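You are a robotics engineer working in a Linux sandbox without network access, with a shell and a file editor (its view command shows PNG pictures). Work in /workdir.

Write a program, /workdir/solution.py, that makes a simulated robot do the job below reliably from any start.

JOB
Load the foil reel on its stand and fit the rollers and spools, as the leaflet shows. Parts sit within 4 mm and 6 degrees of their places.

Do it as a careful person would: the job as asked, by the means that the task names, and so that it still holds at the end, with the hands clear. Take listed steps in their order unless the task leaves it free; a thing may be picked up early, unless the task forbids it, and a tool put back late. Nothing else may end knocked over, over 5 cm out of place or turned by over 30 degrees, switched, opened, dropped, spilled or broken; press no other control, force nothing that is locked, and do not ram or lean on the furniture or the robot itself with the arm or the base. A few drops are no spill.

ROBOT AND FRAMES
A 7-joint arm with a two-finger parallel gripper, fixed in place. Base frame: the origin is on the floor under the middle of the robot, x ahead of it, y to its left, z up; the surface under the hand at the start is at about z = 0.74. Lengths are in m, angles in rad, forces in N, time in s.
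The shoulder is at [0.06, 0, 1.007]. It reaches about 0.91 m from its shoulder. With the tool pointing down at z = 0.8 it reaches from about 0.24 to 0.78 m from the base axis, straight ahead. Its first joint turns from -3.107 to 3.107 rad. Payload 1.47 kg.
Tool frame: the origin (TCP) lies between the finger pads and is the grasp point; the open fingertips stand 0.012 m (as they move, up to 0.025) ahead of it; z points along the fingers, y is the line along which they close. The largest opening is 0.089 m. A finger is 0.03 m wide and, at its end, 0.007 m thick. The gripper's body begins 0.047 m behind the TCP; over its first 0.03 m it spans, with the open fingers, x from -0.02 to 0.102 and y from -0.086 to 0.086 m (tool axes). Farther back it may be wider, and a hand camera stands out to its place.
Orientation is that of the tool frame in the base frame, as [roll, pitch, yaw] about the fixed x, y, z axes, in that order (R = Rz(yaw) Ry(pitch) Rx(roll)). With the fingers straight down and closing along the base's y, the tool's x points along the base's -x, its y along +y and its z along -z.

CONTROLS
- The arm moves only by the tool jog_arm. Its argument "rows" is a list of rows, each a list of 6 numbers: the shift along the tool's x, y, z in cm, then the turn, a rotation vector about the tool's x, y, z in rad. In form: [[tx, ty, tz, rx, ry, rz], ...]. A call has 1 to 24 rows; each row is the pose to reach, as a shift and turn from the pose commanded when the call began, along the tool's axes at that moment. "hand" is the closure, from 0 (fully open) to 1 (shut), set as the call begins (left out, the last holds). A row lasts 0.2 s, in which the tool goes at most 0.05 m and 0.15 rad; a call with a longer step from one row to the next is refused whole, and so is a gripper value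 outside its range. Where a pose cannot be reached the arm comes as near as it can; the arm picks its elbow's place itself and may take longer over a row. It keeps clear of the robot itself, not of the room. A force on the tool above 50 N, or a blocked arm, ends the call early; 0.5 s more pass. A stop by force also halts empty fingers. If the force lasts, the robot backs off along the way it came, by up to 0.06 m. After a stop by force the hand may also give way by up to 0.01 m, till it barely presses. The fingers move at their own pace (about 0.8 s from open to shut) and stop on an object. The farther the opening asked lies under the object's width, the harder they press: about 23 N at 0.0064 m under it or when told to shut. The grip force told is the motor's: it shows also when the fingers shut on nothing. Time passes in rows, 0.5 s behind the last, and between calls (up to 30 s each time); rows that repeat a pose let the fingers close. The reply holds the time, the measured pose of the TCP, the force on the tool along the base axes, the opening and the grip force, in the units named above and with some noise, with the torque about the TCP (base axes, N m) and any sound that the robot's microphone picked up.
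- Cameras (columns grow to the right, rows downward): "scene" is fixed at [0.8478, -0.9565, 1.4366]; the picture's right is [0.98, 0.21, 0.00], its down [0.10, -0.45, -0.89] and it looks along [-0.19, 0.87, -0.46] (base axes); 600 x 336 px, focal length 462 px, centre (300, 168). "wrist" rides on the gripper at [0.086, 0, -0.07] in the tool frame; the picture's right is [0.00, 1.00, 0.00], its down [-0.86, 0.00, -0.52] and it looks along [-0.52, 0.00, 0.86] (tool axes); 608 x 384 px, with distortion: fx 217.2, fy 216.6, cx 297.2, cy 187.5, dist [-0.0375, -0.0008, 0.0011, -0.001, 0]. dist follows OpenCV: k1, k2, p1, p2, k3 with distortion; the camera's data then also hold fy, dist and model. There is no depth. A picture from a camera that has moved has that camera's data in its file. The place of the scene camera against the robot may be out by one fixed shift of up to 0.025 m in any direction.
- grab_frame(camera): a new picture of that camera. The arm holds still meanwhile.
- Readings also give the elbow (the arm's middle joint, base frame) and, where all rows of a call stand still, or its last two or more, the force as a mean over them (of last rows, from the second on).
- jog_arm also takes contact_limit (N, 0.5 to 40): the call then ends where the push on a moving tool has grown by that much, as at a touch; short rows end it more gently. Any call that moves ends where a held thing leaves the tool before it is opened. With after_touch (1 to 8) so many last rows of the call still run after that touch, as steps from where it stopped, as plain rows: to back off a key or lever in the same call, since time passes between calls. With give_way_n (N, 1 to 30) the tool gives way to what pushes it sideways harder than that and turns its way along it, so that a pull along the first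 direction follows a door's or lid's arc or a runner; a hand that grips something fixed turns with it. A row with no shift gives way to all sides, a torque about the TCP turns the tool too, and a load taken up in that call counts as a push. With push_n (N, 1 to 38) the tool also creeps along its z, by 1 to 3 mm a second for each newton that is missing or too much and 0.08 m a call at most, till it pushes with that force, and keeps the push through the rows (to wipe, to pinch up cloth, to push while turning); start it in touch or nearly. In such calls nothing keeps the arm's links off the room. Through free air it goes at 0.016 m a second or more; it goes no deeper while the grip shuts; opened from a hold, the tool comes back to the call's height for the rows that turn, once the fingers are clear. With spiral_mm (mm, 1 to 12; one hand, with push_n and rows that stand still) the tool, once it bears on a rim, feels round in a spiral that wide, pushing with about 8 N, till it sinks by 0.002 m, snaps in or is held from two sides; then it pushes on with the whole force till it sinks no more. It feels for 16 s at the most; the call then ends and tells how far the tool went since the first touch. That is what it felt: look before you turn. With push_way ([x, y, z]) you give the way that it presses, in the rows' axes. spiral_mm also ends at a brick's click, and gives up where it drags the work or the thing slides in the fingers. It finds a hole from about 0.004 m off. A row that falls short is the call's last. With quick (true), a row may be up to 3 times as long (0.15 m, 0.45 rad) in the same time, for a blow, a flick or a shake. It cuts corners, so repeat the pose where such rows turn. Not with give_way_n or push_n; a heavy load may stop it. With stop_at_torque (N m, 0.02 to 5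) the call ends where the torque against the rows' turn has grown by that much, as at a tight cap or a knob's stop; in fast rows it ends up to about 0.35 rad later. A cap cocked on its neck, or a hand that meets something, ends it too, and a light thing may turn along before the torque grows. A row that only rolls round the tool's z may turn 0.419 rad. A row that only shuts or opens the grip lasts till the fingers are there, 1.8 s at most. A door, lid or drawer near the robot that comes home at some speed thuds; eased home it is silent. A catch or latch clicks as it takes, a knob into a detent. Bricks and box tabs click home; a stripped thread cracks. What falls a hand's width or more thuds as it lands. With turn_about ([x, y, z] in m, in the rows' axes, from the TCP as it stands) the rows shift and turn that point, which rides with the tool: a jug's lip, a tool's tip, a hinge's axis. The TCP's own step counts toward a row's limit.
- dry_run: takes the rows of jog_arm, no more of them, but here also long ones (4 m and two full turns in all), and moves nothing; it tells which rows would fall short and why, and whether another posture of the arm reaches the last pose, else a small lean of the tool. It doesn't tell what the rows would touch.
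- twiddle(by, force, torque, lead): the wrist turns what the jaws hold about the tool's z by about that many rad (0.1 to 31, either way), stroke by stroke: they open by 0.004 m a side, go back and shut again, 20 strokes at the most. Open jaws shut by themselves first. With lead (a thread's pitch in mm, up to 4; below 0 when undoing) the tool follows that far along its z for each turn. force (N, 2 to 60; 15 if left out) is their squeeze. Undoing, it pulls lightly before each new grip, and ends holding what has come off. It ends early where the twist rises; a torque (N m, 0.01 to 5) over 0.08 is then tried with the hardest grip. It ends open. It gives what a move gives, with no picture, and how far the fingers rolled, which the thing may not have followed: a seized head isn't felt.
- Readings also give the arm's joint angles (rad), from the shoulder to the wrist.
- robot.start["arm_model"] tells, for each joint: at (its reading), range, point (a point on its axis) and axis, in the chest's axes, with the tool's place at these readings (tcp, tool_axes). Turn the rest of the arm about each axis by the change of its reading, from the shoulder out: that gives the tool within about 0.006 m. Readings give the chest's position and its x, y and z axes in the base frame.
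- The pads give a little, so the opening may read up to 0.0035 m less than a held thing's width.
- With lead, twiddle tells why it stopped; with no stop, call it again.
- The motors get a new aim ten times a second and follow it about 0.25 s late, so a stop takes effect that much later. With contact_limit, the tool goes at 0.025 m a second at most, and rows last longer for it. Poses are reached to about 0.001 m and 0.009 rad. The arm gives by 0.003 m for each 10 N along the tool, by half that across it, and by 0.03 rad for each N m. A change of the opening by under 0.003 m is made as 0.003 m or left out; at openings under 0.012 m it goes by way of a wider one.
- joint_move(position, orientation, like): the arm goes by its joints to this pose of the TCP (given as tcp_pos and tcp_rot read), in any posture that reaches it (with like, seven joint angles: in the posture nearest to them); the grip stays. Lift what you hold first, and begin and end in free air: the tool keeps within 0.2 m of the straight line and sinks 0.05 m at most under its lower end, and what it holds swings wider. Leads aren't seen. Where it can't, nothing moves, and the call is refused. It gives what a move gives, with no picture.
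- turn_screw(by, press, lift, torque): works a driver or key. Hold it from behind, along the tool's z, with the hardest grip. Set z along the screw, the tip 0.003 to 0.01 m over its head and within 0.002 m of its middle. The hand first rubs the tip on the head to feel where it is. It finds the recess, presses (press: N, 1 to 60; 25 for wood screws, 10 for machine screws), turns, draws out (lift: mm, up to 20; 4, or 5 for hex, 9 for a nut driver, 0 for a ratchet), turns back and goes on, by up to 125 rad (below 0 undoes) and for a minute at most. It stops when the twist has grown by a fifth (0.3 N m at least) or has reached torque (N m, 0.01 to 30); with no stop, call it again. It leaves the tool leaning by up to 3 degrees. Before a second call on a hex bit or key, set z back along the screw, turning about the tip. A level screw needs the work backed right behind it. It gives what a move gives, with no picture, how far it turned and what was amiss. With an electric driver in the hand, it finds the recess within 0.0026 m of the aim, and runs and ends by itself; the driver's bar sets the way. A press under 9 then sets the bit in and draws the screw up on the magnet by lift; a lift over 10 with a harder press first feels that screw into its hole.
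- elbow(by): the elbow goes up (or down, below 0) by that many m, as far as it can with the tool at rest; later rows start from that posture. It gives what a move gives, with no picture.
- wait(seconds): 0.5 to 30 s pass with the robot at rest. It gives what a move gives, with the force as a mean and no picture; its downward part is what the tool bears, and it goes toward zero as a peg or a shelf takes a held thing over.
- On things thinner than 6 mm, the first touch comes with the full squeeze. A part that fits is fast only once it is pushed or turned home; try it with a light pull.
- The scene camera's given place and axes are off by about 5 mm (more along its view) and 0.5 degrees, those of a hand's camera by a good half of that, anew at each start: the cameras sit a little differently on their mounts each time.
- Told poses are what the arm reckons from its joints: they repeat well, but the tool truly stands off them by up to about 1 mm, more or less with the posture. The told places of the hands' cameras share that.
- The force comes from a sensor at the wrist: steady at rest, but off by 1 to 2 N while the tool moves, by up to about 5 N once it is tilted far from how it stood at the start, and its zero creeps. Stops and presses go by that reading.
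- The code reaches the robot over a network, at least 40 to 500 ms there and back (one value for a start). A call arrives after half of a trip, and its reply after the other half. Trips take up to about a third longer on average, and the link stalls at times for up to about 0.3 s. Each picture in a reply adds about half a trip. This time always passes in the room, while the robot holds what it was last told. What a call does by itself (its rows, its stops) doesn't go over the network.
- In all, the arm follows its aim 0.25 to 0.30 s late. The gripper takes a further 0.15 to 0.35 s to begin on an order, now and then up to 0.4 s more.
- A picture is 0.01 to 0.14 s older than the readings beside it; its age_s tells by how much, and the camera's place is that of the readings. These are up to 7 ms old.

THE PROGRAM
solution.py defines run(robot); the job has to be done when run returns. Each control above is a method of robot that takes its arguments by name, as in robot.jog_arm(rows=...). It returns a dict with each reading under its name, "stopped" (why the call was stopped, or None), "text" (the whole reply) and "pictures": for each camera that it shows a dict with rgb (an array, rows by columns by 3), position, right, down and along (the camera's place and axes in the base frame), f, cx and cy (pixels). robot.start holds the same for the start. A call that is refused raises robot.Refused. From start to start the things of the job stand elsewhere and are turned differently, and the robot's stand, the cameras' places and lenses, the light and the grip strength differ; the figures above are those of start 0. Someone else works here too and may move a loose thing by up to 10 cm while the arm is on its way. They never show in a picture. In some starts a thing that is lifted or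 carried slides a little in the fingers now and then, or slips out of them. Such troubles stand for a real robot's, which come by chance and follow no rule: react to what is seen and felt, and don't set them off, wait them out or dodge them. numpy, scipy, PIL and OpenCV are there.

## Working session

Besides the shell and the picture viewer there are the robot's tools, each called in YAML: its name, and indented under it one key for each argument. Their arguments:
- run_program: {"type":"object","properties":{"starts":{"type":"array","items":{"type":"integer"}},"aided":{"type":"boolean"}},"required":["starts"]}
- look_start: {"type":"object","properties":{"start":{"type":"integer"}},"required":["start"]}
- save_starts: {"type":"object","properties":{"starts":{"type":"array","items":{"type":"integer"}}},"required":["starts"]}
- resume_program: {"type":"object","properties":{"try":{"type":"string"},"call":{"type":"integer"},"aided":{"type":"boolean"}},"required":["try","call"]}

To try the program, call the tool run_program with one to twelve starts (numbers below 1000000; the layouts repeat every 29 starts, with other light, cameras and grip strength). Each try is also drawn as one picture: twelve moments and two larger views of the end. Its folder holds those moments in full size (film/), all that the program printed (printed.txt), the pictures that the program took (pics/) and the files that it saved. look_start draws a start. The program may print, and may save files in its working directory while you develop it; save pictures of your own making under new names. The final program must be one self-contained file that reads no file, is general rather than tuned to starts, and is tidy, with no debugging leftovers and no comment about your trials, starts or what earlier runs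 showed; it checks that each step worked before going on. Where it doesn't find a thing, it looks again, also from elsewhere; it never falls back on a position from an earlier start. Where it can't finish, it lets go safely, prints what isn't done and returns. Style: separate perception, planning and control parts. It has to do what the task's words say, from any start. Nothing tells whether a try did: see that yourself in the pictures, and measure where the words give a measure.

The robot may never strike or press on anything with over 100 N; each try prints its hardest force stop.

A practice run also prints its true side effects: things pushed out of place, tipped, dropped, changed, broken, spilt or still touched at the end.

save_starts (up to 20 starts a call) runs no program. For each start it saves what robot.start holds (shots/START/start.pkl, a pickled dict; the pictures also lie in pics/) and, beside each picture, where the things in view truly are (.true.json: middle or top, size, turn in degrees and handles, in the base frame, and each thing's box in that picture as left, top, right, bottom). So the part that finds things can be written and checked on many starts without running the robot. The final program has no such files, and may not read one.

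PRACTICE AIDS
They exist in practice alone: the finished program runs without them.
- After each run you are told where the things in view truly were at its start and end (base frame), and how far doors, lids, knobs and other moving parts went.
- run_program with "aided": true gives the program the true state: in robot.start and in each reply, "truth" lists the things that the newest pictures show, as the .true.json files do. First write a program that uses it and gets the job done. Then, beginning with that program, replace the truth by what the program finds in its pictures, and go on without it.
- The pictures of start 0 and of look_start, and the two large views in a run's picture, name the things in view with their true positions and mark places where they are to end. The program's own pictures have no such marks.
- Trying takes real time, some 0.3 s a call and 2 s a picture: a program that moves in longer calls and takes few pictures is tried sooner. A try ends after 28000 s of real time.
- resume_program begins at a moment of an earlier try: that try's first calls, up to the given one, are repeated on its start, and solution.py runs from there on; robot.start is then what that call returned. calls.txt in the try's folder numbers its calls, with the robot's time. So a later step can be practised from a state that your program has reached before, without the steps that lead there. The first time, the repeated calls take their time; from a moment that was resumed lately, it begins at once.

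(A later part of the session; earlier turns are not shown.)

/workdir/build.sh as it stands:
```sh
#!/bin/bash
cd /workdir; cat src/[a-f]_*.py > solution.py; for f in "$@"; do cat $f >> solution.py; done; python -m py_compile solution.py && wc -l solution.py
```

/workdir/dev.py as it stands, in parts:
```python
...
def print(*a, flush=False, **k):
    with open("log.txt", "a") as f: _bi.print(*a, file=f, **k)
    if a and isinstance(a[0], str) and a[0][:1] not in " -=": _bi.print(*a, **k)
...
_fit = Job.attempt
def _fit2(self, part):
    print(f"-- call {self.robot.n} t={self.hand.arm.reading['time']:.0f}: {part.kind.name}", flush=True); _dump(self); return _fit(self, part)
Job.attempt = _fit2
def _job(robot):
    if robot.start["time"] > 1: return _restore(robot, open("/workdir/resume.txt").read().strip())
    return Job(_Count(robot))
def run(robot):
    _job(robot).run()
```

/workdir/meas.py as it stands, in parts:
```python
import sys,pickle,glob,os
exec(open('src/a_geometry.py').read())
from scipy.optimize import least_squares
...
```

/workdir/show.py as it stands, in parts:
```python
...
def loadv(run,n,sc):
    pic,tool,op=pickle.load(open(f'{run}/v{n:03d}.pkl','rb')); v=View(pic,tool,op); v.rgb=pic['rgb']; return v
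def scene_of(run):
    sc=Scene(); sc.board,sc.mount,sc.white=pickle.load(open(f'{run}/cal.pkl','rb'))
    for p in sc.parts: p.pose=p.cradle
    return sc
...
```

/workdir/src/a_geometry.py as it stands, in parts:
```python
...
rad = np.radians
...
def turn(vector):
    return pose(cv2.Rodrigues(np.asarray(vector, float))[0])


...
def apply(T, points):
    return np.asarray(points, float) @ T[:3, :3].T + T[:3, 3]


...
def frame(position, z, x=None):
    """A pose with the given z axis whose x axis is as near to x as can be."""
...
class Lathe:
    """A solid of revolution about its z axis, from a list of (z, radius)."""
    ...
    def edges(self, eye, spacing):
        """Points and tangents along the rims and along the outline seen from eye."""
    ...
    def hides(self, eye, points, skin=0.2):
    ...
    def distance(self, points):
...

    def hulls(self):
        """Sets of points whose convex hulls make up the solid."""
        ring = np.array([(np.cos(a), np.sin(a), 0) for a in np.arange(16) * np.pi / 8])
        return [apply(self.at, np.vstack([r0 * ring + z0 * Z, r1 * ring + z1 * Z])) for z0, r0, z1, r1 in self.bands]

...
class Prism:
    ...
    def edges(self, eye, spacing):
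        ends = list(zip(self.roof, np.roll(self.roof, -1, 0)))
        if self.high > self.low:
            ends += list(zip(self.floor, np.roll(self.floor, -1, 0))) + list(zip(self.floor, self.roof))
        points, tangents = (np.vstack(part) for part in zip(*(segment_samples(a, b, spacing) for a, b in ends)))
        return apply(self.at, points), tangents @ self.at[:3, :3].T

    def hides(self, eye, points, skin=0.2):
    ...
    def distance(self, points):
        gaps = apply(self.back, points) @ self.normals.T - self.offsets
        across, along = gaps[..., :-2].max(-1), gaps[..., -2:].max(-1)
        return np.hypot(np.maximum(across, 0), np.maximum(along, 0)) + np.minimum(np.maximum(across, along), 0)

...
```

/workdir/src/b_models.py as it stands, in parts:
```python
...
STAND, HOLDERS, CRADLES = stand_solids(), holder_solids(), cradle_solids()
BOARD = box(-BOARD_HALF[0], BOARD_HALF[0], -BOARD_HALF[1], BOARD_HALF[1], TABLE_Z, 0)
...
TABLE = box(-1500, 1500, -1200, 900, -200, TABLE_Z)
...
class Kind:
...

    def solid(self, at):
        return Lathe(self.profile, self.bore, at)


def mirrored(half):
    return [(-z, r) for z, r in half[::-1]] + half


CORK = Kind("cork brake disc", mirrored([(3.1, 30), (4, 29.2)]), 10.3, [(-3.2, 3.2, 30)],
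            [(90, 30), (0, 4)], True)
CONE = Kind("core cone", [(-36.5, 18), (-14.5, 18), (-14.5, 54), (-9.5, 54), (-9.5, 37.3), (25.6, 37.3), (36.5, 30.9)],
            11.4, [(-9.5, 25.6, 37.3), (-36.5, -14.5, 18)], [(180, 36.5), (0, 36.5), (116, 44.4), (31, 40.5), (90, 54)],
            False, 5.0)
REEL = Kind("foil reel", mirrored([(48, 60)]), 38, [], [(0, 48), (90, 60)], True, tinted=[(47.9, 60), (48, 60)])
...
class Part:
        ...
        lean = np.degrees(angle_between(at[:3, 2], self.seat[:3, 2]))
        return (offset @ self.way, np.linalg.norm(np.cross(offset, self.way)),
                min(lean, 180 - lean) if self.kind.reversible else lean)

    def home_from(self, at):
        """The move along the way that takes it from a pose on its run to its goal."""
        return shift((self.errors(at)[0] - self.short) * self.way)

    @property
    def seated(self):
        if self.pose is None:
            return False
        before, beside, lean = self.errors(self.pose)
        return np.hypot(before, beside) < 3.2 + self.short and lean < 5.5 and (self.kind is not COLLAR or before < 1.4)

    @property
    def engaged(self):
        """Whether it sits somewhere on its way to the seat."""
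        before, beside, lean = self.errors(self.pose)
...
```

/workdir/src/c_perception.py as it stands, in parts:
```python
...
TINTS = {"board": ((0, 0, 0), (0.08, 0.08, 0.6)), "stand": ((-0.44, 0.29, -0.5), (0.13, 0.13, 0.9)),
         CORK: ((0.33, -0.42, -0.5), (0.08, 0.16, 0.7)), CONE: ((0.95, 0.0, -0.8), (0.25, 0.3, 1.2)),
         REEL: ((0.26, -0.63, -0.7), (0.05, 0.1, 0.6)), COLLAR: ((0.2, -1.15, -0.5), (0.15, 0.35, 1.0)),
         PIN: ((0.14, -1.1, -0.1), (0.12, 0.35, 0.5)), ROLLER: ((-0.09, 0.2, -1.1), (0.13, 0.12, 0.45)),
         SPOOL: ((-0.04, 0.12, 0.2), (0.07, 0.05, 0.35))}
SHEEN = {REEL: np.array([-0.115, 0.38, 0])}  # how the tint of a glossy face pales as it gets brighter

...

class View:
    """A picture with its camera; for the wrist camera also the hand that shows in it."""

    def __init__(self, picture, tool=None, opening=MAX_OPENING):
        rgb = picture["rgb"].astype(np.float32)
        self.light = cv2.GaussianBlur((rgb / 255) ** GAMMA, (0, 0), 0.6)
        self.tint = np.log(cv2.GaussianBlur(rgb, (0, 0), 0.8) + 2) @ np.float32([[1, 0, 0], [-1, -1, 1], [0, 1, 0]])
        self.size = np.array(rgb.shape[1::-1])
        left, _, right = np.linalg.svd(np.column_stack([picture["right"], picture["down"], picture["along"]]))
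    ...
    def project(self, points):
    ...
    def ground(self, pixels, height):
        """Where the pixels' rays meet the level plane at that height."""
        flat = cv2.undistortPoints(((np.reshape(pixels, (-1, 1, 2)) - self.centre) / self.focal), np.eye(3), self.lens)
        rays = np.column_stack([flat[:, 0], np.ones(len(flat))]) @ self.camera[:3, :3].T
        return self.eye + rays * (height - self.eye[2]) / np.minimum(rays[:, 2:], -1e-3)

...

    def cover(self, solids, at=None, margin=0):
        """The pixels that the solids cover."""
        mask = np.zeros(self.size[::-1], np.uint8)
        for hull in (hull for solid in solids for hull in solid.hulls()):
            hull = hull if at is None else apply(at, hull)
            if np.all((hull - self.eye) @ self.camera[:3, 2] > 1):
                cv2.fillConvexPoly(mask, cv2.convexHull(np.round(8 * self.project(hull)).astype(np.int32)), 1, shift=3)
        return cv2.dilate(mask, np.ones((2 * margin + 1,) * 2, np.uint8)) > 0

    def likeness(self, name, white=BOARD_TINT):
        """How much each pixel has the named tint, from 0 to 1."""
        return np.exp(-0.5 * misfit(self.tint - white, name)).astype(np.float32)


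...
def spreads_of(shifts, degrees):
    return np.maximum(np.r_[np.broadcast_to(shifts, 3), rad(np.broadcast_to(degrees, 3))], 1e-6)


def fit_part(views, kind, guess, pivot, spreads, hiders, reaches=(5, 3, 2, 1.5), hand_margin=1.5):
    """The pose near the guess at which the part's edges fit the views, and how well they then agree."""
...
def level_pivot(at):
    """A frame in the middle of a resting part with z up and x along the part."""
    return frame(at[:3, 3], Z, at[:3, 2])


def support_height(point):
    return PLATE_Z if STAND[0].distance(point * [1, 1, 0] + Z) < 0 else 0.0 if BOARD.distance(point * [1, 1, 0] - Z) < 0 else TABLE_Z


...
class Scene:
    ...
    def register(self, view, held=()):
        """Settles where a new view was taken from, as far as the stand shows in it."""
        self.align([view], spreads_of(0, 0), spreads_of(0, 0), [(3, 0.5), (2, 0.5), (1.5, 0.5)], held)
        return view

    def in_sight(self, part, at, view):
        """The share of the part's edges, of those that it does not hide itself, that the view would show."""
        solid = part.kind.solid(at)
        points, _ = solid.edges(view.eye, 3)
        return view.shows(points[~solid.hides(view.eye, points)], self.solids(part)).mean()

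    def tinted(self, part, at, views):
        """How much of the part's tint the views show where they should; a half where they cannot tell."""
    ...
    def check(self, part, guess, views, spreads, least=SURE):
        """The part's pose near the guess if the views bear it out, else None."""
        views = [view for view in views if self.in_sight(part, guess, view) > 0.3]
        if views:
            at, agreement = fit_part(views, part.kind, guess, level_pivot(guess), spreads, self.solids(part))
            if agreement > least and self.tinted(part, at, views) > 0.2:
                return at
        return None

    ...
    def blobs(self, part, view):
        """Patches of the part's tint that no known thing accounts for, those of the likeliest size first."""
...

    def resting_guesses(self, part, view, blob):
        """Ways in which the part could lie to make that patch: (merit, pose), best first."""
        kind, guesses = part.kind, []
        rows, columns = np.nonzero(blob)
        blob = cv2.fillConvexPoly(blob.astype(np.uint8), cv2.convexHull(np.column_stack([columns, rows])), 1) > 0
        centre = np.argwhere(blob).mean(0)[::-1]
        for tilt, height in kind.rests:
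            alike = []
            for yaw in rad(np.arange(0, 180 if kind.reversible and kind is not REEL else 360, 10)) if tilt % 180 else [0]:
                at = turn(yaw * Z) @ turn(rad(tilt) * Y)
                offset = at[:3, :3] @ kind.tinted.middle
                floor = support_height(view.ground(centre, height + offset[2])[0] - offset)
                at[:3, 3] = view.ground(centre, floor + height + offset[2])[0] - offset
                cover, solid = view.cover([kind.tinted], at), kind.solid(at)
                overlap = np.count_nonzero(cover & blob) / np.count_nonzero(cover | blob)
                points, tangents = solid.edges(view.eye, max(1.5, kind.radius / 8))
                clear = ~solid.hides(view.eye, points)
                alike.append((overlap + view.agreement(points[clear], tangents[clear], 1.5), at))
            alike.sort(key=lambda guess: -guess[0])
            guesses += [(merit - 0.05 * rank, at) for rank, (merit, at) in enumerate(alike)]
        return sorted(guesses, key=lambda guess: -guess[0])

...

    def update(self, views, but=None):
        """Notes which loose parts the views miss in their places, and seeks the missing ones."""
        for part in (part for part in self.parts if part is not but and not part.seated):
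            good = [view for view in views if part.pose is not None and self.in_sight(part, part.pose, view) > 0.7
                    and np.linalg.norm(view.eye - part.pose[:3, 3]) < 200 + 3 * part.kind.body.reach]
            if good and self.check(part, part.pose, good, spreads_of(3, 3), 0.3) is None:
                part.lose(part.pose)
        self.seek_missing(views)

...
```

```bash
cd /workdir; export OMP_NUM_THREADS=1 OPENBLAS_NUM_THREADS=1; python - <<'E'
s=open('src/c_perception.py').read()
s=s.replace("REEL: ((0.26, -0.63, -0.7), (0.05, 0.1, 0.6))","REEL: ((0.24, -0.62, -0.75), (0.045, 0.08, 0.6))")
a=s.index('SHEEN = {'); b=s.index('class View:')
s=s[:a]+'''SHEEN = {REEL: np.array([0.1, -0.27, 0])}  # how far the tint of a glossy face deepens or pales with the angle of view


def misfit(tints, name):
    """How far the tints lie from the named one, as a sum of squares in units of its spreads."""
    usual, spread = TINTS[name]
    off = (tints - usual) / spread
    if name in SHEEN:
        sheen = SHEEN[name] / spread
        off = off - np.clip(off @ sheen / (sheen @ sheen), -1, 1)[..., None] * sheen
    return np.sum(off ** 2, -1)


'''+s[b:]
s=s.replace('''            if agreement > least and self.tinted(part, at, views) > 0.2:
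''','''            if agreement > self.PLAIN - 0.08 or (agreement > least and self.tinted(part, at, views) > 0.15):
''')
a=s.index('    def resting_guesses('); b=s.index('    def update(')
s=s[:a]+'''    def guesses(self, part, view, blob):
        """Ways in which the part could lie to make that patch, best first."""
        kind, found = part.kind, []
        rows, columns = np.nonzero(blob)
        hull = cv2.fillConvexPoly(blob.astype(np.uint8), cv2.convexHull(np.column_stack([columns, rows])), 1) > 0
        margin = int(np.sqrt(len(rows))) + 5
        window = np.s_[max(rows.min() - margin, 0):rows.max() + margin, max(columns.min() - margin, 0):columns.max() + margin]
        middle = view.ground([columns.mean(), rows.mean()], kind.radius)[0]
        hiders = [solid for solid in self.solids(part) if solid.corners[:, 2].max() > kind.radius
                  and np.linalg.norm(solid.middle - view.eye) < np.linalg.norm(middle - view.eye)]
        open_to_view = (blob | ~(view.cover(view.hand, view.tool, 3) | view.cover(hiders, margin=1)))[window]
        patch = hull[window] & open_to_view
        centre = np.argwhere(patch).mean(0)[::-1] + [window[1].start, window[0].start]
        for at, resting in kind.attitudes:
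            at, aim = at.copy(), centre
            height, offset = -apply(at, kind.cloud)[:, 2].min(), at[:3, :3] @ kind.tinted.middle
            floor = support_height(view.ground(aim, height + offset[2])[0] - offset)
            for _ in range(2):
                at[:3, 3] = view.ground(aim, floor + height + offset[2])[0] - offset
                cover = view.cover([kind.tinted], at, window=window, whole=True) & open_to_view
                if cover.any():
                    aim = aim + centre - np.argwhere(cover).mean(0)[::-1] - [window[1].start, window[0].start]
            solid = kind.solid(at)
            points, tangents = solid.edges(view.eye, max(1.5, kind.radius / 8))
            clear = ~solid.hides(view.eye, points)
            found.append((np.count_nonzero(cover & patch) / np.count_nonzero(cover | patch) + 0.04 * resting
                          + view.agreement(points[clear], tangents[clear], 1.5), at))
        return [at for _, at in sorted(found, key=lambda guess: -guess[0])]

    def bedding(self, part, at):
        """How far the part stands off what is round it, or (below zero) cuts into it."""
        points = apply(at, part.kind.cloud)
        solids = [solid for solid in self.solids(part) if solid not in CRADLES] + [BOARD, TABLE]
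        return min(solid.distance(points).min() for solid in solids
                   if np.linalg.norm(solid.middle - at[:3, 3]) < solid.reach + part.kind.body.reach + 30)

    def search(self, part, views):
        """The part's pose, wherever it shows in the views; None if it does not."""
        best, most = None, self.SURE + 0.03
        hiders = self.solids(part) + [BOARD]
        reaches = (12, 9, 6, 4, 3, 2, 1.5) if part.kind.body.reach > 50 else (6, 4, 3, 2, 1.5)
        for view in views:
            for blob in self.blobs(part, view):
                for guess in self.guesses(part, view, blob)[:6]:
                    ray = frame(guess[:3, 3], guess[:3, 3] - view.eye)
                    at, agreement = fit_part([view], part.kind, guess, ray, spreads_of((8, 8, 3), 10), hiders, reaches)
                    if agreement < self.SURE - 0.15:
                        continue
                    seen = [other for other in views if other is view or self.in_sight(part, at, other) > 0.4]
                    at, agreement = fit_part(seen, part.kind, at, level_pivot(at), spreads_of(4, 10), hiders, reaches)
                    merit = agreement + 0.03 * len(seen) - 0.02 * max(abs(self.bedding(part, at)) - 4, 0)
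                    merit -= 0.15 * sum(np.linalg.norm(at[:3, 3] - spot) < 15 for spot in self.refuted)
                    if merit > most and self.tinted(part, at, [view]) > (0.45 if part.kind is REEL else 0.3):
                        best, most = at, merit
                    if most > self.PLAIN:
                        return best
        return best

'''+s[b:]
a=s.index('    def cover('); b=s.index('    def likeness(')
s=s[:a]+'''    def cover(self, solids, at=None, margin=0, window=np.s_[0:, 0:], whole=False):
        """The pixels of the window that the solids cover; whole takes in the hollows of their outlines too."""
        mask = np.zeros(self.tint[window].shape[:2], np.uint8)
        for solid in solids:
            for hull in [np.vstack(solid.hulls)] if whole else solid.hulls:
                hull = hull if at is None else apply(at, hull)
                if np.all((hull - self.eye) @ self.camera[:3, 2] > 1):
                    corners = np.round(8 * (self.project(hull) - [window[1].start, window[0].start]))
                    cv2.fillConvexPoly(mask, cv2.convexHull(corners.astype(np.int32)), 1, shift=3)
        return cv2.dilate(mask, np.ones((2 * margin + 1,) * 2, np.uint8)) > 0

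'''+s[b:]
open('src/c_perception.py','w').write(s)
s=open('src/a_geometry.py').read()
s=s.replace('''    def hulls(self):
        """Sets''','''    @functools.cached_property
    def hulls(self):
        """Sets''').replace('''    def hulls(self):
        return [self.corners]''','''    @property
    def hulls(self):
        return [self.corners]''')
open('src/a_geometry.py','w').write(s)
s=open('src/b_models.py').read()
s=s.replace('''    def solid(self, at):
        return Lathe(self.profile, self.bore, at)
''','''    def solid(self, at):
        return Lathe(self.profile, self.bore, at)

    @functools.cached_property
    def attitudes(self):
        """Poses that point its axis every way, each with whether it rests like that on a flat top."""
        resting = [tilt for tilt, _ in self.rests]
        most = 90 if self.reversible and self is not REEL else 180
        tilts = resting + [tilt for tilt in range(0, most + 1, 15) if min(abs(tilt - rest) for rest in resting) > 7]
        counts = [max(1, round((36 if tilt in resting else 24) * np.sin(rad(tilt)))) for tilt in tilts]
        return [(turn(2 * np.pi * k / count * Z) @ turn(rad(tilt) * Y), tilt in resting)
                for tilt, count in zip(tilts, counts) for k in range(count // 2 if tilt == most == 90 else count)]
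''')
open('src/b_models.py','w').write(s)
E
cat > t3.py <<'E'
from show import *
np.set_printoptions(precision=2,suppress=True,linewidth=200)
def note(*a,**k): pass
def _p(T): return None if T is None else np.r_[T[:3, 3], T[:3, 2]]
for run,k,nss in (('runs/016_start60',1,((13,),(14,),(19,),(13,14),(17,18),(20,21))),('runs/016_start58',2,((16,),(17,),(18,),(17,18)))):
  for ns in nss:
    sc=scene_of(run); sc.parts[0].pose=sc.parts[0].seat
    if k==2: sc.parts[1].pose=sc.parts[1].seat
    part=sc.parts[k]; part.pose=None
    vs=[sc.register(loadv(run,n,sc)) for n in ns]; t=time.time(); r=sc.search(part,vs)
    print(run,ns,_p(r),None if r is None else (round(fit_part(vs,part.kind,r,r,spreads_of(0,0),sc.solids())[1],2),round(sc.tinted(part,r,vs),2),round(sc.bedding(part,r),1)),round(time.time()-t,1))
E
python t3.py; python t2.py
```

```text
runs/016_start60 (13,) [-18.31 171.46  40.5   -0.31  -0.94  -0.13] (0.65, np.float64(0.83), np.float64(0.2)) 1.1
runs/016_start60 (14,) [-18.49 171.21  39.95  -0.31  -0.94  -0.13] (0.81, np.float64(0.92), np.float64(-0.4)) 1.2
runs/016_start60 (19,) [-18.29 171.33  40.13  -0.31  -0.94  -0.13] (0.67, np.float64(0.8), np.float64(-0.2)) 1.3
runs/016_start60 (13, 14) [-18.42 171.36  40.52  -0.31  -0.94  -0.13] (0.73, np.float64(0.87), np.float64(0.2)) 1.5
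runs/016_start60 (17, 18) [ -8.84 191.94  41.21   0.43   0.9    0.06] (0.49, np.float64(0.65), np.float64(-4.9)) 1.0
runs/016_start60 (20, 21) [-18.54 171.33  40.54  -0.3   -0.94  -0.13] (0.73, np.float64(0.89), np.float64(0.3)) 0.8
runs/016_start58 (16,) [-344.92   67.42   60.4     1.      0.     -0.  ] (0.82, np.float64(0.64), np.float64(0.4)) 0.5
runs/016_start58 (17,) [-497.91   75.83   57.75   -0.01   -0.98   -0.18] (0.55, np.float64(0.46), np.float64(2.1)) 2.7
runs/016_start58 (18,) [-344.99   67.67   60.07    1.     -0.      0.  ] (0.79, np.float64(0.68), np.float64(0.0)) 1.4
runs/016_start58 (17, 18) [-345.1    67.54   59.97    1.     -0.     -0.  ] (0.79, np.float64(0.64), np.float64(-0.1)) 3.7
runs/012_start0 (15, 16) [-416.35   51.92   51.98   -0.13   -0.      0.99] (0.85, np.float64(0.85)) 1.1
runs/012_start0 (15,) [-416.3    52.03   51.77   -0.13   -0.      0.99] (0.94, np.float64(0.83)) 1.1
runs/012_start0 (16,) [-416.99   51.71   51.61   -0.13   -0.      0.99] (0.79, np.float64(0.85)) 0.5
runs/012_start0 (17, 18) [-416.47   52.1    51.96   -0.13   -0.      0.99] (0.77, np.float64(0.8)) 1.7
runs/012_start7 (16, 17) [163.72  61.32  48.15   0.     0.     1.  ] (0.81, np.float64(0.73)) 0.6
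runs/012_start7 (17,) [163.4   61.28  47.76   0.     0.     1.  ] (0.83, np.float64(0.72)) 0.6Traceback (most recent call last):
  File "/workdir/t2.py", line 10, in <module>
    vs=[sc.register(loadv(run,n,sc)) for n in ns]; t=time.time(); r=sc.search(sc.parts[2],vs)
                                                                    ~~~~~~~~~^^^^^^^^^^^^^^^^
  File "src/c_perception.py", line 438, in search
    merit = agreement + 0.03 * len(seen) - 0.02 * max(abs(self.bedding(part, at)) - 4, 0)
                                                          ~~~~~~~~~~~~^^^^^^^^^^
  File "src/c_perception.py", line 421, in bedding
    return min(solid.distance(points).min() for solid in solids
               if np.linalg.norm(solid.middle - at[:3, 3]) < solid.reach + part.kind.body.reach + 30)
  File "src/c_perception.py", line 421, in <genexpr>
    return min(solid.distance(points).min() for solid in solids
               ^^^^^^^^^^^^^^^^^^^^^^^^^^
AttributeError: 'float' object has no attribute 'min'
```

```bash
cd /workdir; export OMP_NUM_THREADS=1 OPENBLAS_NUM_THREADS=1; python - <<'E'
s=open('src/c_perception.py').read()
s=s.replace("return min(solid.distance(points).min() for solid in solids\n","return min(np.min(solid.distance(points)) for solid in solids\n")
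s=s.replace("best, most = None, self.SURE + 0.03\n","best, most = None, self.SURE + (0.18 if part.kind is REEL else 0.05)  # crinkled foil shows edges everywhere\n")
open('src/c_perception.py','w').write(s)
s=open('dev.py').read()
s=s.replace('''def _fit2(self, part):
''','''_T = {}
class _Abort(Exception): pass
def _fit2(self, part):
    _T.setdefault(id(part), self.hand.arm.reading['time'])
    if self.hand.arm.reading['time'] - _T[id(part)] > 450: raise _Abort
''')
s=s.replace('''    _job(robot).run()
''','''    try: _job(robot).run()
    except _Abort: print("DEV ABORT")
''')
open('dev.py','w').write(s)
E
python t2.py; ./build.sh dev.py
```

```text
runs/012_start0 (15, 16) [-416.35   51.92   51.98   -0.13   -0.      0.99] (0.85, np.float64(0.85)) 1.4
runs/012_start0 (15,) [-416.3    52.03   51.77   -0.13   -0.      0.99] (0.94, np.float64(0.83)) 1.3
runs/012_start0 (16,) [-416.99   51.71   51.61   -0.13   -0.      0.99] (0.79, np.float64(0.85)) 0.5
runs/012_start0 (17, 18) [-416.47   52.1    51.96   -0.13   -0.      0.99] (0.77, np.float64(0.8)) 1.8
runs/012_start7 (16, 17) [163.72  61.32  48.15   0.     0.     1.  ] (0.81, np.float64(0.73)) 0.6
runs/012_start7 (17,) [163.4   61.28  47.76   0.     0.     1.  ] (0.83, np.float64(0.72)) 0.5
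runs/012_start7 (18, 19) [163.83  61.33  48.04   0.     0.     1.  ] (0.84, np.float64(0.77)) 1.3
runs/012_start7 (3,) [-518.07  265.77   58.53    0.09   -0.34   -0.94] (0.63, np.float64(0.59)) 1.5
runs/012_start7 (1, 2, 3, 4, 5, 6) None None 6.4
runs/012_start2 (1, 3) [-346.76   68.85   59.88    1.     -0.01   -0.  ] (0.8, np.float64(0.68)) 1.3
disc [np.float64(0.8), np.float64(0.8), np.float64(0.83)]cone [np.float64(0.77), np.float64(0.84), np.float64(0.86), np.float64(0.7)]reel [np.float64(0.58), np.float64(0.71), np.float64(0.62)]cone [np.float64(0.95), np.float64(0.92), np.float64(0.84)]llar [np.float64(0.81), np.float64(0.7), np.float64(0.67), np.float64(0.75)]ller [np.float64(0.6), np.float64(0.7), np.float64(0.69), np.float64(0.67)]ller [np.float64(0.51), np.float64(0.67)]
 runs/012_start0 [[216.0, 59.0, 8.0], [424.0, -67.0, 12.0], [364.0, 10.0, 15.0]] 1.4
disc [np.float64(0.8), np.float64(0.82), np.float64(0.84)]cone [np.float64(0.88), np.float64(0.91), np.float64(0.85)]reel [np.float64(0.58), np.float64(0.68)]cone [np.float64(0.89), np.float64(0.93), np.float64(0.86), np.float64(0.83)]llar [np.float64(0.78), np.float64(0.68), np.float64(0.64), np.float64(0.74)]ller [np.float64(0.69), np.float64(0.75), np.float64(0.81), np.float64(0.73)]ller [np.float64(0.63), np.float64(0.7)]
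 runs/012_start2 [[212.0, -47.0, 9.0], [368.0, 16.0, 15.0], [369.0, 111.0, 15.0]] 1.3
disc [np.float64(0.79), np.float64(0.81), np.float64(0.83), np.float64(0.75)]cone [np.float64(0.84), np.float64(0.85), np.float64(0.86)]reel [np.float64(0.54), np.float64(0.7)]cone [np.float64(0.93), np.float64(0.9), np.float64(0.81)]llar [np.float64(0.78), np.float64(0.68), np.float64(0.66), np.float64(0.69)]ller [np.float64(0.66), np.float64(0.73), np.float64(0.79)]ller [np.float64(0.57), np.float64(0.64)]
 runs/012_start4 [[314.0, 51.0, 9.0], [482.0, -32.0, 0.0], [395.0, 2.0, 15.0]] 1.6
disc [np.float64(0.77), np.float64(0.82), np.float64(0.84), np.float64(0.73)]cone [np.float64(0.76), np.float64(0.83), np.float64(0.8)]reel [np.float64(0.55)]cone [np.float64(0.92), np.float64(0.86), np.float64(0.82)]llar [np.float64(0.78), np.float64(0.62), np.float64(0.63), np.float64(0.67)]ller [np.float64(0.7), np.float64(0.75)]ller [np.float64(0.6), np.float64(0.67)]
 runs/012_start7 [[163.0, 45.0, 9.0], [308.0, 21.0, 15.0], [303.0, 133.0, 15.0]] 5.2
disc [np.float64(0.81), np.float64(0.8), np.float64(0.72)]cone [np.float64(0.78), np.float64(0.81), np.float64(0.78), np.float64(0.75)]reel [np.float64(0.58)]cone [np.float64(0.96), np.float64(0.95), np.float64(0.88), np.float64(0.87)]llar [np.float64(0.83), np.float64(0.45), np.float64(0.68), np.float64(0.71)]ller [np.float64(0.65), np.float64(0.68), np.float64(0.61)]ller [np.float64(0.58), np.float64(0.62), np.float64(0.55)]
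 runs/008_start3 [[399.0, 98.0, 9.0], [179.0, -20.0, 15.0], [203.0, -92.0, 15.0]] 7.6
2091 solution.py
```

run_program:
  starts: [58,60,62]

```text
start 58: the program ran to its end; ended at 1194 s after 549 calls; force stops 0; side effects: none; picture: runs/017_start58/film.png
truly, at the start (base frame, m): cork brake disc middle [0.376, 0.257, 0.782], turned 45.0 degrees; core cone middle [0.477, 0.4, 0.806], turned 100.0 degrees; core cone middle [0.767, -0.11, 0.806], turned 170.0 degrees; narrow foil reel middle [0.384, 0.49, 0.812], turned 45.0 degrees; brass collar middle [0.689, -0.053, 0.771], turned 45.0 degrees; lock pin middle [0.773, 0.085, 0.761], turned -154.0 degrees; guide roller middle [0.308, 0.393, 0.763], turned -135.0 degrees; edge spool middle [0.834, -0.145, 0.767], turned -116.0 degrees; guide roller middle [0.262, 0.347, 0.763], turned -135.0 degrees; edge spool middle [0.844, -0.052, 0.767], turned 24.0 degrees; reel stand middle [0.573, 0.219, 0.816], turned -45.0 degrees; reel parts board middle [0.58, 0.198, 0.759], turned -45.0 degrees
truly, at the end (base frame, m): cork brake disc middle [0.558, 0.333, 0.846], turned 45.0 degrees; core cone middle [0.586, 0.304, 0.846], turned 49.0 degrees; core cone middle [0.641, 0.25, 0.847], turned 45.0 degrees; narrow foil reel middle [0.614, 0.277, 0.846], turned -135.0 degrees; brass collar middle [0.672, 0.219, 0.847], turned -135.0 degrees; lock pin middle [0.681, 0.209, 0.857], turned 174.0 degrees; guide roller middle [0.749, 0.085, 0.763], turned -90.0 degrees; edge spool middle [0.834, -0.145, 0.767], turned -116.0 degrees; guide roller middle [0.262, 0.347, 0.763], turned -135.0 degrees; edge spool middle [0.844, -0.052, 0.767], turned 24.0 degrees; reel stand middle [0.573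, 0.219, 0.816], turned -45.0 degrees; reel parts board middle [0.58, 0.198, 0.759], turned -45.0 degrees
foil reel: it lies badly in the hand.
foil reel: it lies badly in the hand.
brass collar: it lies badly in the hand.
guide roller: the robot refused a move (it found no way there; nothing moved).
guide roller: the robot refused a move (it found no way there; nothing moved).
guide roller: the robot refused a move (it found no way there; nothing moved).
guide roller: the robot refused a move (it found no way there; nothing moved).
guide roller: the robot refused a move (it found no way there; nothing moved).
guide roller: the robot refused a move (it found no way there; nothing moved).
guide roller: the robot refused a move (it found no way there; nothing moved).
guide roller: the robot refused a move (it found no way there; nothing moved).
guide roller: the robot refused a move (it found no way there; nothing moved).
guide roller: the robot refused a move (it found no way there; nothing moved).
Stopped: the guide roller could not be fitted.
Not done: guide roller, guide roller, edge spool, edge spool.

start 60: the program ran to its end; ended at 414 s after 139 calls; force stops 0; side effects: none; picture: runs/017_start60/film.png
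truly, at the start (base frame, m): cork brake disc middle [0.341, 0.222, 0.782], turned 45.0 degrees; core cone middle [0.442, 0.364, 0.806], turned 99.0 degrees; core cone middle [0.732, -0.145, 0.806], turned 171.0 degrees; narrow foil reel middle [0.348, 0.454, 0.812], turned 45.0 degrees; brass collar middle [0.654, -0.088, 0.771], turned 45.0 degrees; lock pin middle [0.662, -0.021, 0.761], turned 155.0 degrees; guide roller middle [0.273, 0.358, 0.763], turned -135.0 degrees; edge spool middle [0.817, -0.086, 0.767], turned 166.0 degrees; guide roller middle [0.227, 0.312, 0.763], turned -135.0 degrees; edge spool middle [0.884, -0.02, 0.767], turned 81.0 degrees; reel stand middle [0.537, 0.184, 0.816], turned -45.0 degrees; reel parts board middle [0.544, 0.163, 0.759], turned -45.0 degrees
truly, at the end (base frame, m): cork brake disc middle [0.525, 0.296, 0.847], turned 45.0 degrees; core cone middle [0.758, 0.032, 0.788], turned 138.0 degrees; core cone middle [0.732, -0.145, 0.806], turned -156.0 degrees; narrow foil reel middle [0.348, 0.454, 0.812], turned 45.0 degrees; brass collar middle [0.654, -0.088, 0.771], turned 45.0 degrees; lock pin middle [0.662, -0.021, 0.761], turned 155.0 degrees; guide roller middle [0.273, 0.358, 0.763], turned -135.0 degrees; edge spool middle [0.817, -0.086, 0.767], turned 166.0 degrees; guide roller middle [0.227, 0.312, 0.763], turned -135.0 degrees; edge spool middle [0.884, -0.02, 0.767], turned 81.0 degrees; reel stand middle [0.537, 0.184, 0.816], turned -45.0 degrees; reel parts board middle [0.544, 0.163, 0.759], turned -45.0 degrees; reel stand leaflet middle [0.898, 0.29, 0.873], turned -52.0 degrees
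core cone: it slipped out of the fingers.
core cone: no grasp reaches it.
core cone: no grasp reaches it.
core cone: no grasp reaches it.
core cone: no grasp reaches it.
core cone: no grasp reaches it.
core cone: no grasp reaches it.
core cone: no grasp reaches it.
core cone: no grasp reaches it.
core cone: no grasp reaches it.
Stopped: the core cone could not be fitted.
Not done: core cone, foil reel, core cone, brass collar, lock pin, guide roller, guide roller, edge spool, edge spool.

start 62: the program ran to its end; ended at 574 s after 198 calls; force stops 0; side effects: none; picture: runs/017_start62/film.png
truly, at the start (base frame, m): cork brake disc middle [0.306, 0.257, 0.782], turned 45.0 degrees; core cone middle [0.406, 0.4, 0.806], turned 100.0 degrees; core cone middle [0.697, -0.11, 0.806], turned 170.0 degrees; narrow foil reel middle [0.313, 0.49, 0.812], turned 45.0 degrees; brass collar middle [0.619, -0.053, 0.771], turned 45.0 degrees; lock pin middle [0.767, 0.013, 0.761], turned -64.0 degrees; guide roller middle [0.237, 0.393, 0.763], turned -135.0 degrees; edge spool middle [0.827, -0.165, 0.752], turned -129.0 degrees; guide roller middle [0.191, 0.347, 0.763], turned -135.0 degrees; edge spool middle [0.789, -0.079, 0.767], turned 86.0 degrees; reel stand middle [0.502, 0.219, 0.816], turned -45.0 degrees; reel parts board middle [0.509, 0.198, 0.759], turned -45.0 degrees
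truly, at the end (base frame, m): cork brake disc middle [0.651, 0.085, 0.756], turned -71.0 degrees; core cone middle [0.405, 0.399, 0.806], turned 52.0 degrees; core cone middle [0.696, -0.111, 0.806], turned -142.0 degrees; narrow foil reel middle [0.313, 0.49, 0.812], turned 45.0 degrees; brass collar middle [0.619, -0.053, 0.771], turned 45.0 degrees; lock pin middle [0.767, 0.013, 0.761], turned -64.0 degrees; guide roller middle [0.237, 0.393, 0.763], turned -135.0 degrees; edge spool middle [0.827, -0.165, 0.752], turned -129.0 degrees; guide roller middle [0.191, 0.347, 0.763], turned -135.0 degrees; edge spool middle [0.789, -0.079, 0.767], turned 86.0 degrees; reel parts board middle [0.509, 0.198, 0.759], turned -45.0 degrees; reel stand middle [0.502, 0.219, 0.816], turned -45.0 degrees; reel stand leaflet middle [0.871, 0.306, 0.873], turned -45.0 degrees
cork brake disc: it slipped out of the fingers.
DEV ABORT
```

```bash
cd /workdir; grep -v "register\|^  view" runs/017_start58/log.txt | sed -n '/-- call.*foil reel/,$p' | cut -c1-190 | grep -v "insert" | head -150
```

```text
-- call 85 t=215: foil reel
    check guide roller at=[-329.42  -54.43   11.72    1.      0.     -0.01] d=[ 1.29 -0.02  0.91] agree=0.83
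    check foil reel at=[-345.05   67.32   60.34    1.      0.     -0.  ] d=[ 0.28 -0.18 -0.14] agree=0.81
== foil reel 0.5s G0.2 [ 28.03 -57.62  37.88  -0.68   0.27  -0.68] take z[-0.68  0.73  0.06] x[-0.68 -0.66  0.31] c1.1 leave z[-0.68  0.73 -0.06] x[-0.68 -0.6   0.42] c2.9
    opening 42.1 -> 42.1 F=0.0
    check foil reel at=[-345.36   67.11   60.42    1.      0.     -0.  ] d=[-0.31 -0.21  0.08] agree=0.8
    check foil reel at=[-345.3    67.13   60.4     1.     -0.     -0.  ] d=[ 0.06  0.02 -0.02] agree=0.77
    opening 0.0 -> 24.8 F=22.5
    gripped opening=24.8 force=[ 0.1  1.3 -2.9] q=[0.49 0.62 0.04 2.21 2.12 1.44 2.13]
    fit_held loose=0.79
    held d=[ 0.72 -0.76  0.14 -0.56  0.17  0.63] agree=0.32 t=0.41
foil reel: it lies badly in the hand.
    fit_held loose=0.69
    held d=[-0.33  0.84  0.35 -0.09 -0.07  0.06] agree=0.25 t=0.42
    STOP stopped in row 10: the force on the tool changed by as much as was ask [-0.8, 0.7, -7.1]
    opening 35.1 -> 35.2 F=0.0
-- call 117 t=286: foil reel
    check foil reel at=[-345.01   68.18   60.4     1.     -0.     -0.  ] d=[-0.58  0.82 -0.32] agree=0.79
== foil reel 0.5s G0.2 [ 28.03 -57.62  37.88  -0.68   0.27  -0.68] take z[-0.68  0.73  0.07] x[-0.68 -0.66  0.31] c1.1 leave z[-0.68  0.73 -0.06] x[-0.68 -0.6   0.42] c2.9
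    opening 42.1 -> 42.3 F=0.1
    check foil reel at=[-344.73   68.17   60.43    1.     -0.01   -0.  ] d=[ 0.28 -0.01  0.03] agree=0.82
    check foil reel at=[-344.79   68.21   60.4     1.     -0.     -0.  ] d=[-0.06  0.04 -0.03] agree=0.8
    opening 0.0 -> 24.8 F=22.1
    gripped opening=24.8 force=[ 1.3  0.8 -0.6] q=[0.47 0.62 0.06 2.21 2.12 1.44 2.13]
    fit_held loose=0.83
    held d=[ 0.53 -0.11  0.06 -0.3  -0.46  0.12] agree=0.29 t=0.37
foil reel: it lies badly in the hand.
    fit_held loose=0.74
    held d=[ 0.01  0.11 -0.3  -0.11  0.11  0.15] agree=0.29 t=0.35
    STOP stopped in row 9: the force on the tool changed by as much as was aske [-0.5, 1.5, -6.8]
    opening 35.1 -> 35.2 F=0.1
-- call 148 t=353: foil reel
    check foil reel at=[-344.12   72.22   60.55    1.     -0.01   -0.  ] d=[ 0.28  5.47 -0.33] agree=0.78
== foil reel 0.5s G0.2 [ 28.03 -57.62  37.88  -0.68   0.27  -0.68] take z[-0.68  0.73  0.06] x[-0.69 -0.66  0.31] c1.1 leave z[-0.68  0.73 -0.06] x[-0.68 -0.6   0.42] c2.9
    opening 42.1 -> 42.3 F=0.1
    check foil reel at=[-344.54   71.88   60.51    1.     -0.01    0.  ] d=[-0.41 -0.34 -0.04] agree=0.82
    check foil reel at=[-344.49   71.92   60.48    1.     -0.01    0.  ] d=[ 0.05  0.04 -0.03] agree=0.76
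    opening 0.0 -> 24.8 F=21.9
    gripped opening=24.8 force=[-0.1 -1.6  0.4] q=[0.47 0.62 0.06 2.2  2.11 1.43 2.14]
    fit_held loose=0.79
    held d=[ 0.62 -0.99  0.3  -0.74  0.29  0.85] agree=0.28 t=0.25
    fit_held loose=0.78
    held d=[-0.13  0.48  0.37  0.    0.07  0.02] agree=0.26 t=0.42
    fit_held loose=0.78
    held d=[-0.01  0.13  0.51  0.   -0.01 -0.01] agree=0.36 t=0.46
    opening 32.1 -> 32.0 F=0.0
    check foil reel at=[-30.92  79.8   93.69   1.    -0.01  -0.02] d=[-1.13 -0.34 -0.97] agree=0.85
    confirm errors=[1.38 1.41 1.31] seated=True
-- call 183 t=437: core cone
    check brass collar at=[ 255.24 -100.14   18.12    1.     -0.01   -0.  ] d=[ 0.19 -0.23 -0.52] agree=0.7
    check core cone at=[350.88 -87.05  53.76  -1.     0.02  -0.  ] d=[ 0.32 -1.93 -0.05] agree=0.73
== core cone 0.9s G1.2 [-32.5    0.    17.76  -1.     0.     0.  ] take z[ 0.    0.17 -0.98] x[ 1.   -0.02  0.  ] c0.3 leave z[-0.  0. -1.] x[ 1.  0. -0.] c0.1
    opening 52.0 -> 52.0 F=0.1
    check core cone at=[350.56 -87.12  54.05  -1.     0.02  -0.  ] d=[-0.32 -0.08  0.3 ] agree=0.8
    check core cone at=[350.67 -87.15  54.14  -1.     0.02  -0.  ] d=[ 0.1  -0.03  0.08] agree=0.76
    opening 0.0 -> 35.7 F=21.7
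    gripped opening=35.7 force=[-0.8  0.4 -0.2] q=[-0.24  1.16  0.02  0.69  0.13  1.21  0.53]
    fit_held firm=0.58 loose=0.6 slide=[-0.16 -0.37  0.68]
    held d=[-0.2  -0.34 -0.38  0.   -0.3   0.08] agree=0.6 t=0.09
    opening 45.0 -> 44.9 F=0.1
    check core cone at=[ 6.77 80.27 95.1  -1.   -0.    0.  ] d=[ 0.61  0.23 -0.12] agree=0.64
    confirm errors=[0.57 0.1  0.24] seated=True
-- call 213 t=511: brass collar
    check brass collar at=[ 255.08 -100.03   18.56    1.     -0.01   -0.01] d=[ 0.04 -0.12 -0.08] agree=0.64
== brass collar 1.4s G0.0 [ 0.    0.   17.58 -1.    0.    0.  ] take z[-0.01  0.   -1.  ] x[-1.    0.01  0.01] c0.0 leave z[-0.   -0.17 -0.98] x[ 1. -0. -0.] c1.2
    opening 54.0 -> 54.1 F=0.1
    check brass collar at=[254.82 -99.82  18.45   1.    -0.02  -0.  ] d=[-0.26  0.22 -0.12] agree=0.66
    check brass collar at=[255.32 -99.77  18.03   1.    -0.     0.  ] d=[ 0.5   0.04 -0.42] agree=0.66
    opening 0.0 -> 36.8 F=22.3
    gripped opening=36.8 force=[-0.4 -0.5  0.3] q=[-0.08  0.75 -0.    1.5  -0.    0.89 -2.43]
    fit_held firm=0.7 loose=0.7 slide=[-1.47 -0.33 -0.02]
    held d=[-1.06 -0.33 -1.02 -0.   -0.1  -0.07] agree=0.7 t=0.09
    fit_held firm=0.7 loose=0.69 slide=[ 1.15 -0.34 -0.48]
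    held d=[ 0.82 -0.35  0.8  -0.    0.09 -0.07] agree=0.69 t=0.07
brass collar: it lies badly in the hand.
    fit_held firm=0.64 loose=0.66 slide=[-0.48 -0.09  0.88]
    held d=[-0.36 -0.16 -0.32 -0.   -0.65 -0.1 ] agree=0.66 t=0.06
    STOP stopped in row 8: the force on the tool changed by as much as was aske [-0.1, -0.3, 0.3]
    opening 47.0 -> 47.1 F=0.1
-- call 250 t=591: brass collar
    check lock pin at=[216.09  59.39   8.33   0.96  -0.27  -0.  ] d=[-0.61  0.03  0.15] agree=0.65
    check brass collar at=[162.15 -22.1   18.91  -0.71  -0.71   0.  ] d=[ 1.97 -2.14 -0.16] agree=0.76
== brass collar 1.1s G0.0 [ 0.    0.   14.08 -1.    0.    0.  ] take z[-0. -0. -1.] x[ 0.71  0.71 -0.  ] c0.0 leave z[ 0.   -0.17 -0.98] x[-1. -0. -0.] c1.2
    opening 54.0 -> 54.1 F=0.1
    check brass collar at=[162.08 -22.22  18.85  -0.71  -0.71  -0.  ] d=[-0.07 -0.12 -0.07] agree=0.71
    check brass collar at=[162.15 -22.16  18.97  -0.71  -0.71  -0.  ] d=[0.07 0.06 0.12] agree=0.73
    opening 0.0 -> 37.3 F=21.8
    gripped opening=37.3 force=[-0.5 -0.3  0. ] q=[ 0.12  0.73 -0.    1.54 -0.01  0.88  0.11]
    fit_held firm=0.72 loose=0.72 slide=[ 0.98  0.11 -0.58]
    held d=[ 0.69  0.12  0.67  0.   -0.06  0.04] agree=0.72 t=0.05
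    STOP stopped in row 16: the force on the tool changed by as much as was ask [-0.8, -0.4, -1.7]
    opening 47.0 -> 46.7 F=0.1
    check brass collar at=None d=None agree=0.72
    check brass collar at=[51.03 80.55 94.63  1.   -0.   -0.  ] d=[-0.12  1.   -0.05] agree=0.74
    confirm errors=[0.33 0.45 0.18] seated=True
-- call 282 t=664: lock pin
    check lock pin at=[216.96  59.08   8.14   0.96  -0.27   0.  ] d=[ 0.25 -0.28 -0.04] agree=0.54
== lock pin 0.9s G0.7 [-25.75   0.    18.5   -1.     0.     0.  ] take z[ 0. -0. -1.] x[-0.96  0.27 -0.  ] c1.0 leave z[-0.77  0.64 -0.  ] x[-0.  0.  1.] c1.3
    opening 34.0 -> 33.6 F=0.0
    check lock pin at=[216.82  58.69   8.1    0.96  -0.28  -0.  ] d=[-0.14 -0.38 -0.04] agree=0.65
    check lock pin at=[216.56  58.14   8.25   0.95  -0.3   -0.  ] d=[-0.26 -0.55  0.15] agree=0.66
    opening 0.0 -> 17.7 F=22.5
    gripped opening=17.7 force=[-0.4 -0.5  0.5] q=[ 0.15  1.13  0.    0.83 -0.    1.18 -1.89]
    fit_held firm=0.69 loose=0.75 slide=[-0.88 -0.25  1.99]
    held d=[-0.67  0.07 -0.95 -0.   -0.28 -0.47] agree=0.75 t=0.08
    opening 27.0 -> 26.5 F=0.0
    check lock pin at=[ 63.89  80.07 105.39   0.01  -0.    -1.  ] d=[-0.61 -0.04 -0.76] agree=0.74
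    confirm errors=[0.39 0.65 0.43] seated=True
-- call 308 t=716: guide roller
    check guide roller at=[-329.55 -119.69   11.15    1.     -0.      0.  ] d=[ 0.29 -0.14  0.56] agree=0.86
    check guide roller at=[-329.59  -54.52   10.86    1.      0.     -0.01] d=[ 1.12 -0.1   0.05] agree=0.8
== guide roller 0.6s G2.0 [ 0.    0.   22.46 -1.    0.    0.  ] take z[-0.01 -0.   -1.  ] x[-1.   -0.    0.01] c0.1 leave z[ 0.    0.64 -0.77] x[-1.  0. -0.] c0.6
    opening 38.0 -> 37.5 F=0.1
    check guide roller at=[-330.07  -54.59   10.99    1.      0.     -0.  ] d=[-0.48 -0.07  0.14] agree=0.8
    check guide roller at=[-329.97  -54.58   10.94    1.      0.     -0.  ] d=[ 0.1   0.01 -0.05] agree=0.79
    opening 0.0 -> 22.1 F=21.7
    gripped opening=22.1 force=[-0.8 -0.7  0.4] q=[ 0.97  0.29  0.04  2.26 -0.01  0.59 -1.34]
    swing [ 0.26 -0.08  0.02  2.33 -0.92  0.37 -1.12] [ 0.42 -0.08 -0.13  2.33 -0.93  0.39 -1.12] [ 0.89  0.26 -0.22  0.11  0.18 -0.22]
guide roller: the robot refused a move (it found no way there; nothing moved).
    fit_held firm=0.75 loose=0.74 slide=[-0.12 -0.77  0.49]
    held d=[-0.11 -0.76 -0.08  0.    0.33 -0.  ] agree=0.74 t=0.06
    STOP stopped in row 11: the force on the tool changed by as much as was ask [-0.5, -0.3, -0.1]
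    opening 31.0 -> 30.8 F=0.1
-- call 335 t=772: guide roller
    check guide roller at=[221.05 120.24  11.05   0.7   -0.71  -0.  ] d=[ 1.11  0.01 -0.02] agree=0.86
== guide roller 0.5s G2.0 [ 0.    0.   22.46 -1.    0.    0.  ] take z[ 0.24  0.24 -0.94] x[-0.7   0.71  0.  ] c1.3 leave z[ 0.    0.64 -0.77] x[ 1. -0. -0.] c0.6
    opening 29.0 -> 28.1 F=0.0
    check guide roller at=[221.13 120.46  11.04   0.71  -0.71  -0.01] d=[ 0.08  0.21 -0.01] agree=0.83
    check guide roller at=[221.21 120.42  10.82   0.7   -0.71  -0.01] d=[ 0.08 -0.03 -0.21] agree=0.84
    opening 0.0 -> 21.6 F=21.9
    gripped opening=21.6 force=[ 0.1 -0.7  0.3] q=[ 0.16  1.04  0.03  1.1  -0.13  0.66 -1.3 ]
guide roller: the robot refused a move (it found no way there; nothing moved).
    fit_held firm=0.76 loose=0.76 slide=[-0.6   0.39  0.08]
    held d=[-0.46  0.39 -0.41  0.   -0.42  0.03] agree=0.76 t=0.07
    STOP stopped in row 11: the force on the tool changed by as much as was ask [-0.2, -0.3, 0.1]
    opening 31.0 -> 31.3 F=0.1
-- call 361 t=826: guide roller
    check guide roller at=[219.77 118.61  11.31  -0.71   0.71   0.  ] d=[-0.72 -1.48 -0.06] agree=0.86
== guide roller 0.2s G1.4 [ 7.    0.   18.46  1.    0.    0.  ] take z[ 0.12  0.12 -0.98] x[-0.71  0.71  0.  ] c1.6 leave z[ 0.    0.64 -0.77] x[ 1. -0.  0.] c2.1
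    opening 33.0 -> 34.0 F=0.1
    check guide roller at=[219.3  119.3   11.25  -0.71   0.71   0.01] d=[-0.47  0.69 -0.06] agree=0.82
    check guide roller at=[219.65 119.06  10.74  -0.71   0.71   0.  ] d=[ 0.35 -0.24 -0.51] agree=0.83
    opening 0.0 -> 22.1 F=22.0
    gripped opening=22.1 force=[-0.3 -0.7  0.8] q=[ 0.15  1.34  0.06  0.49 -0.09  1.14 -1.38]
guide roller: the robot refused a move (it found no way there; nothing moved).
    fit_held firm=0.64 loose=0.68 slide=[-0.21 -0.69  0.57]
    held d=[-0.19 -0.68 -0.07  0.   -0.46  0.02] agree=0.68 t=0.06
    STOP stopped in row 9: the force on the tool changed by as much as was aske [-0.4, -0.5, 0.1]
    opening 31.0 -> 30.8 F=0.0
-- call 384 t=872: guide roller
```

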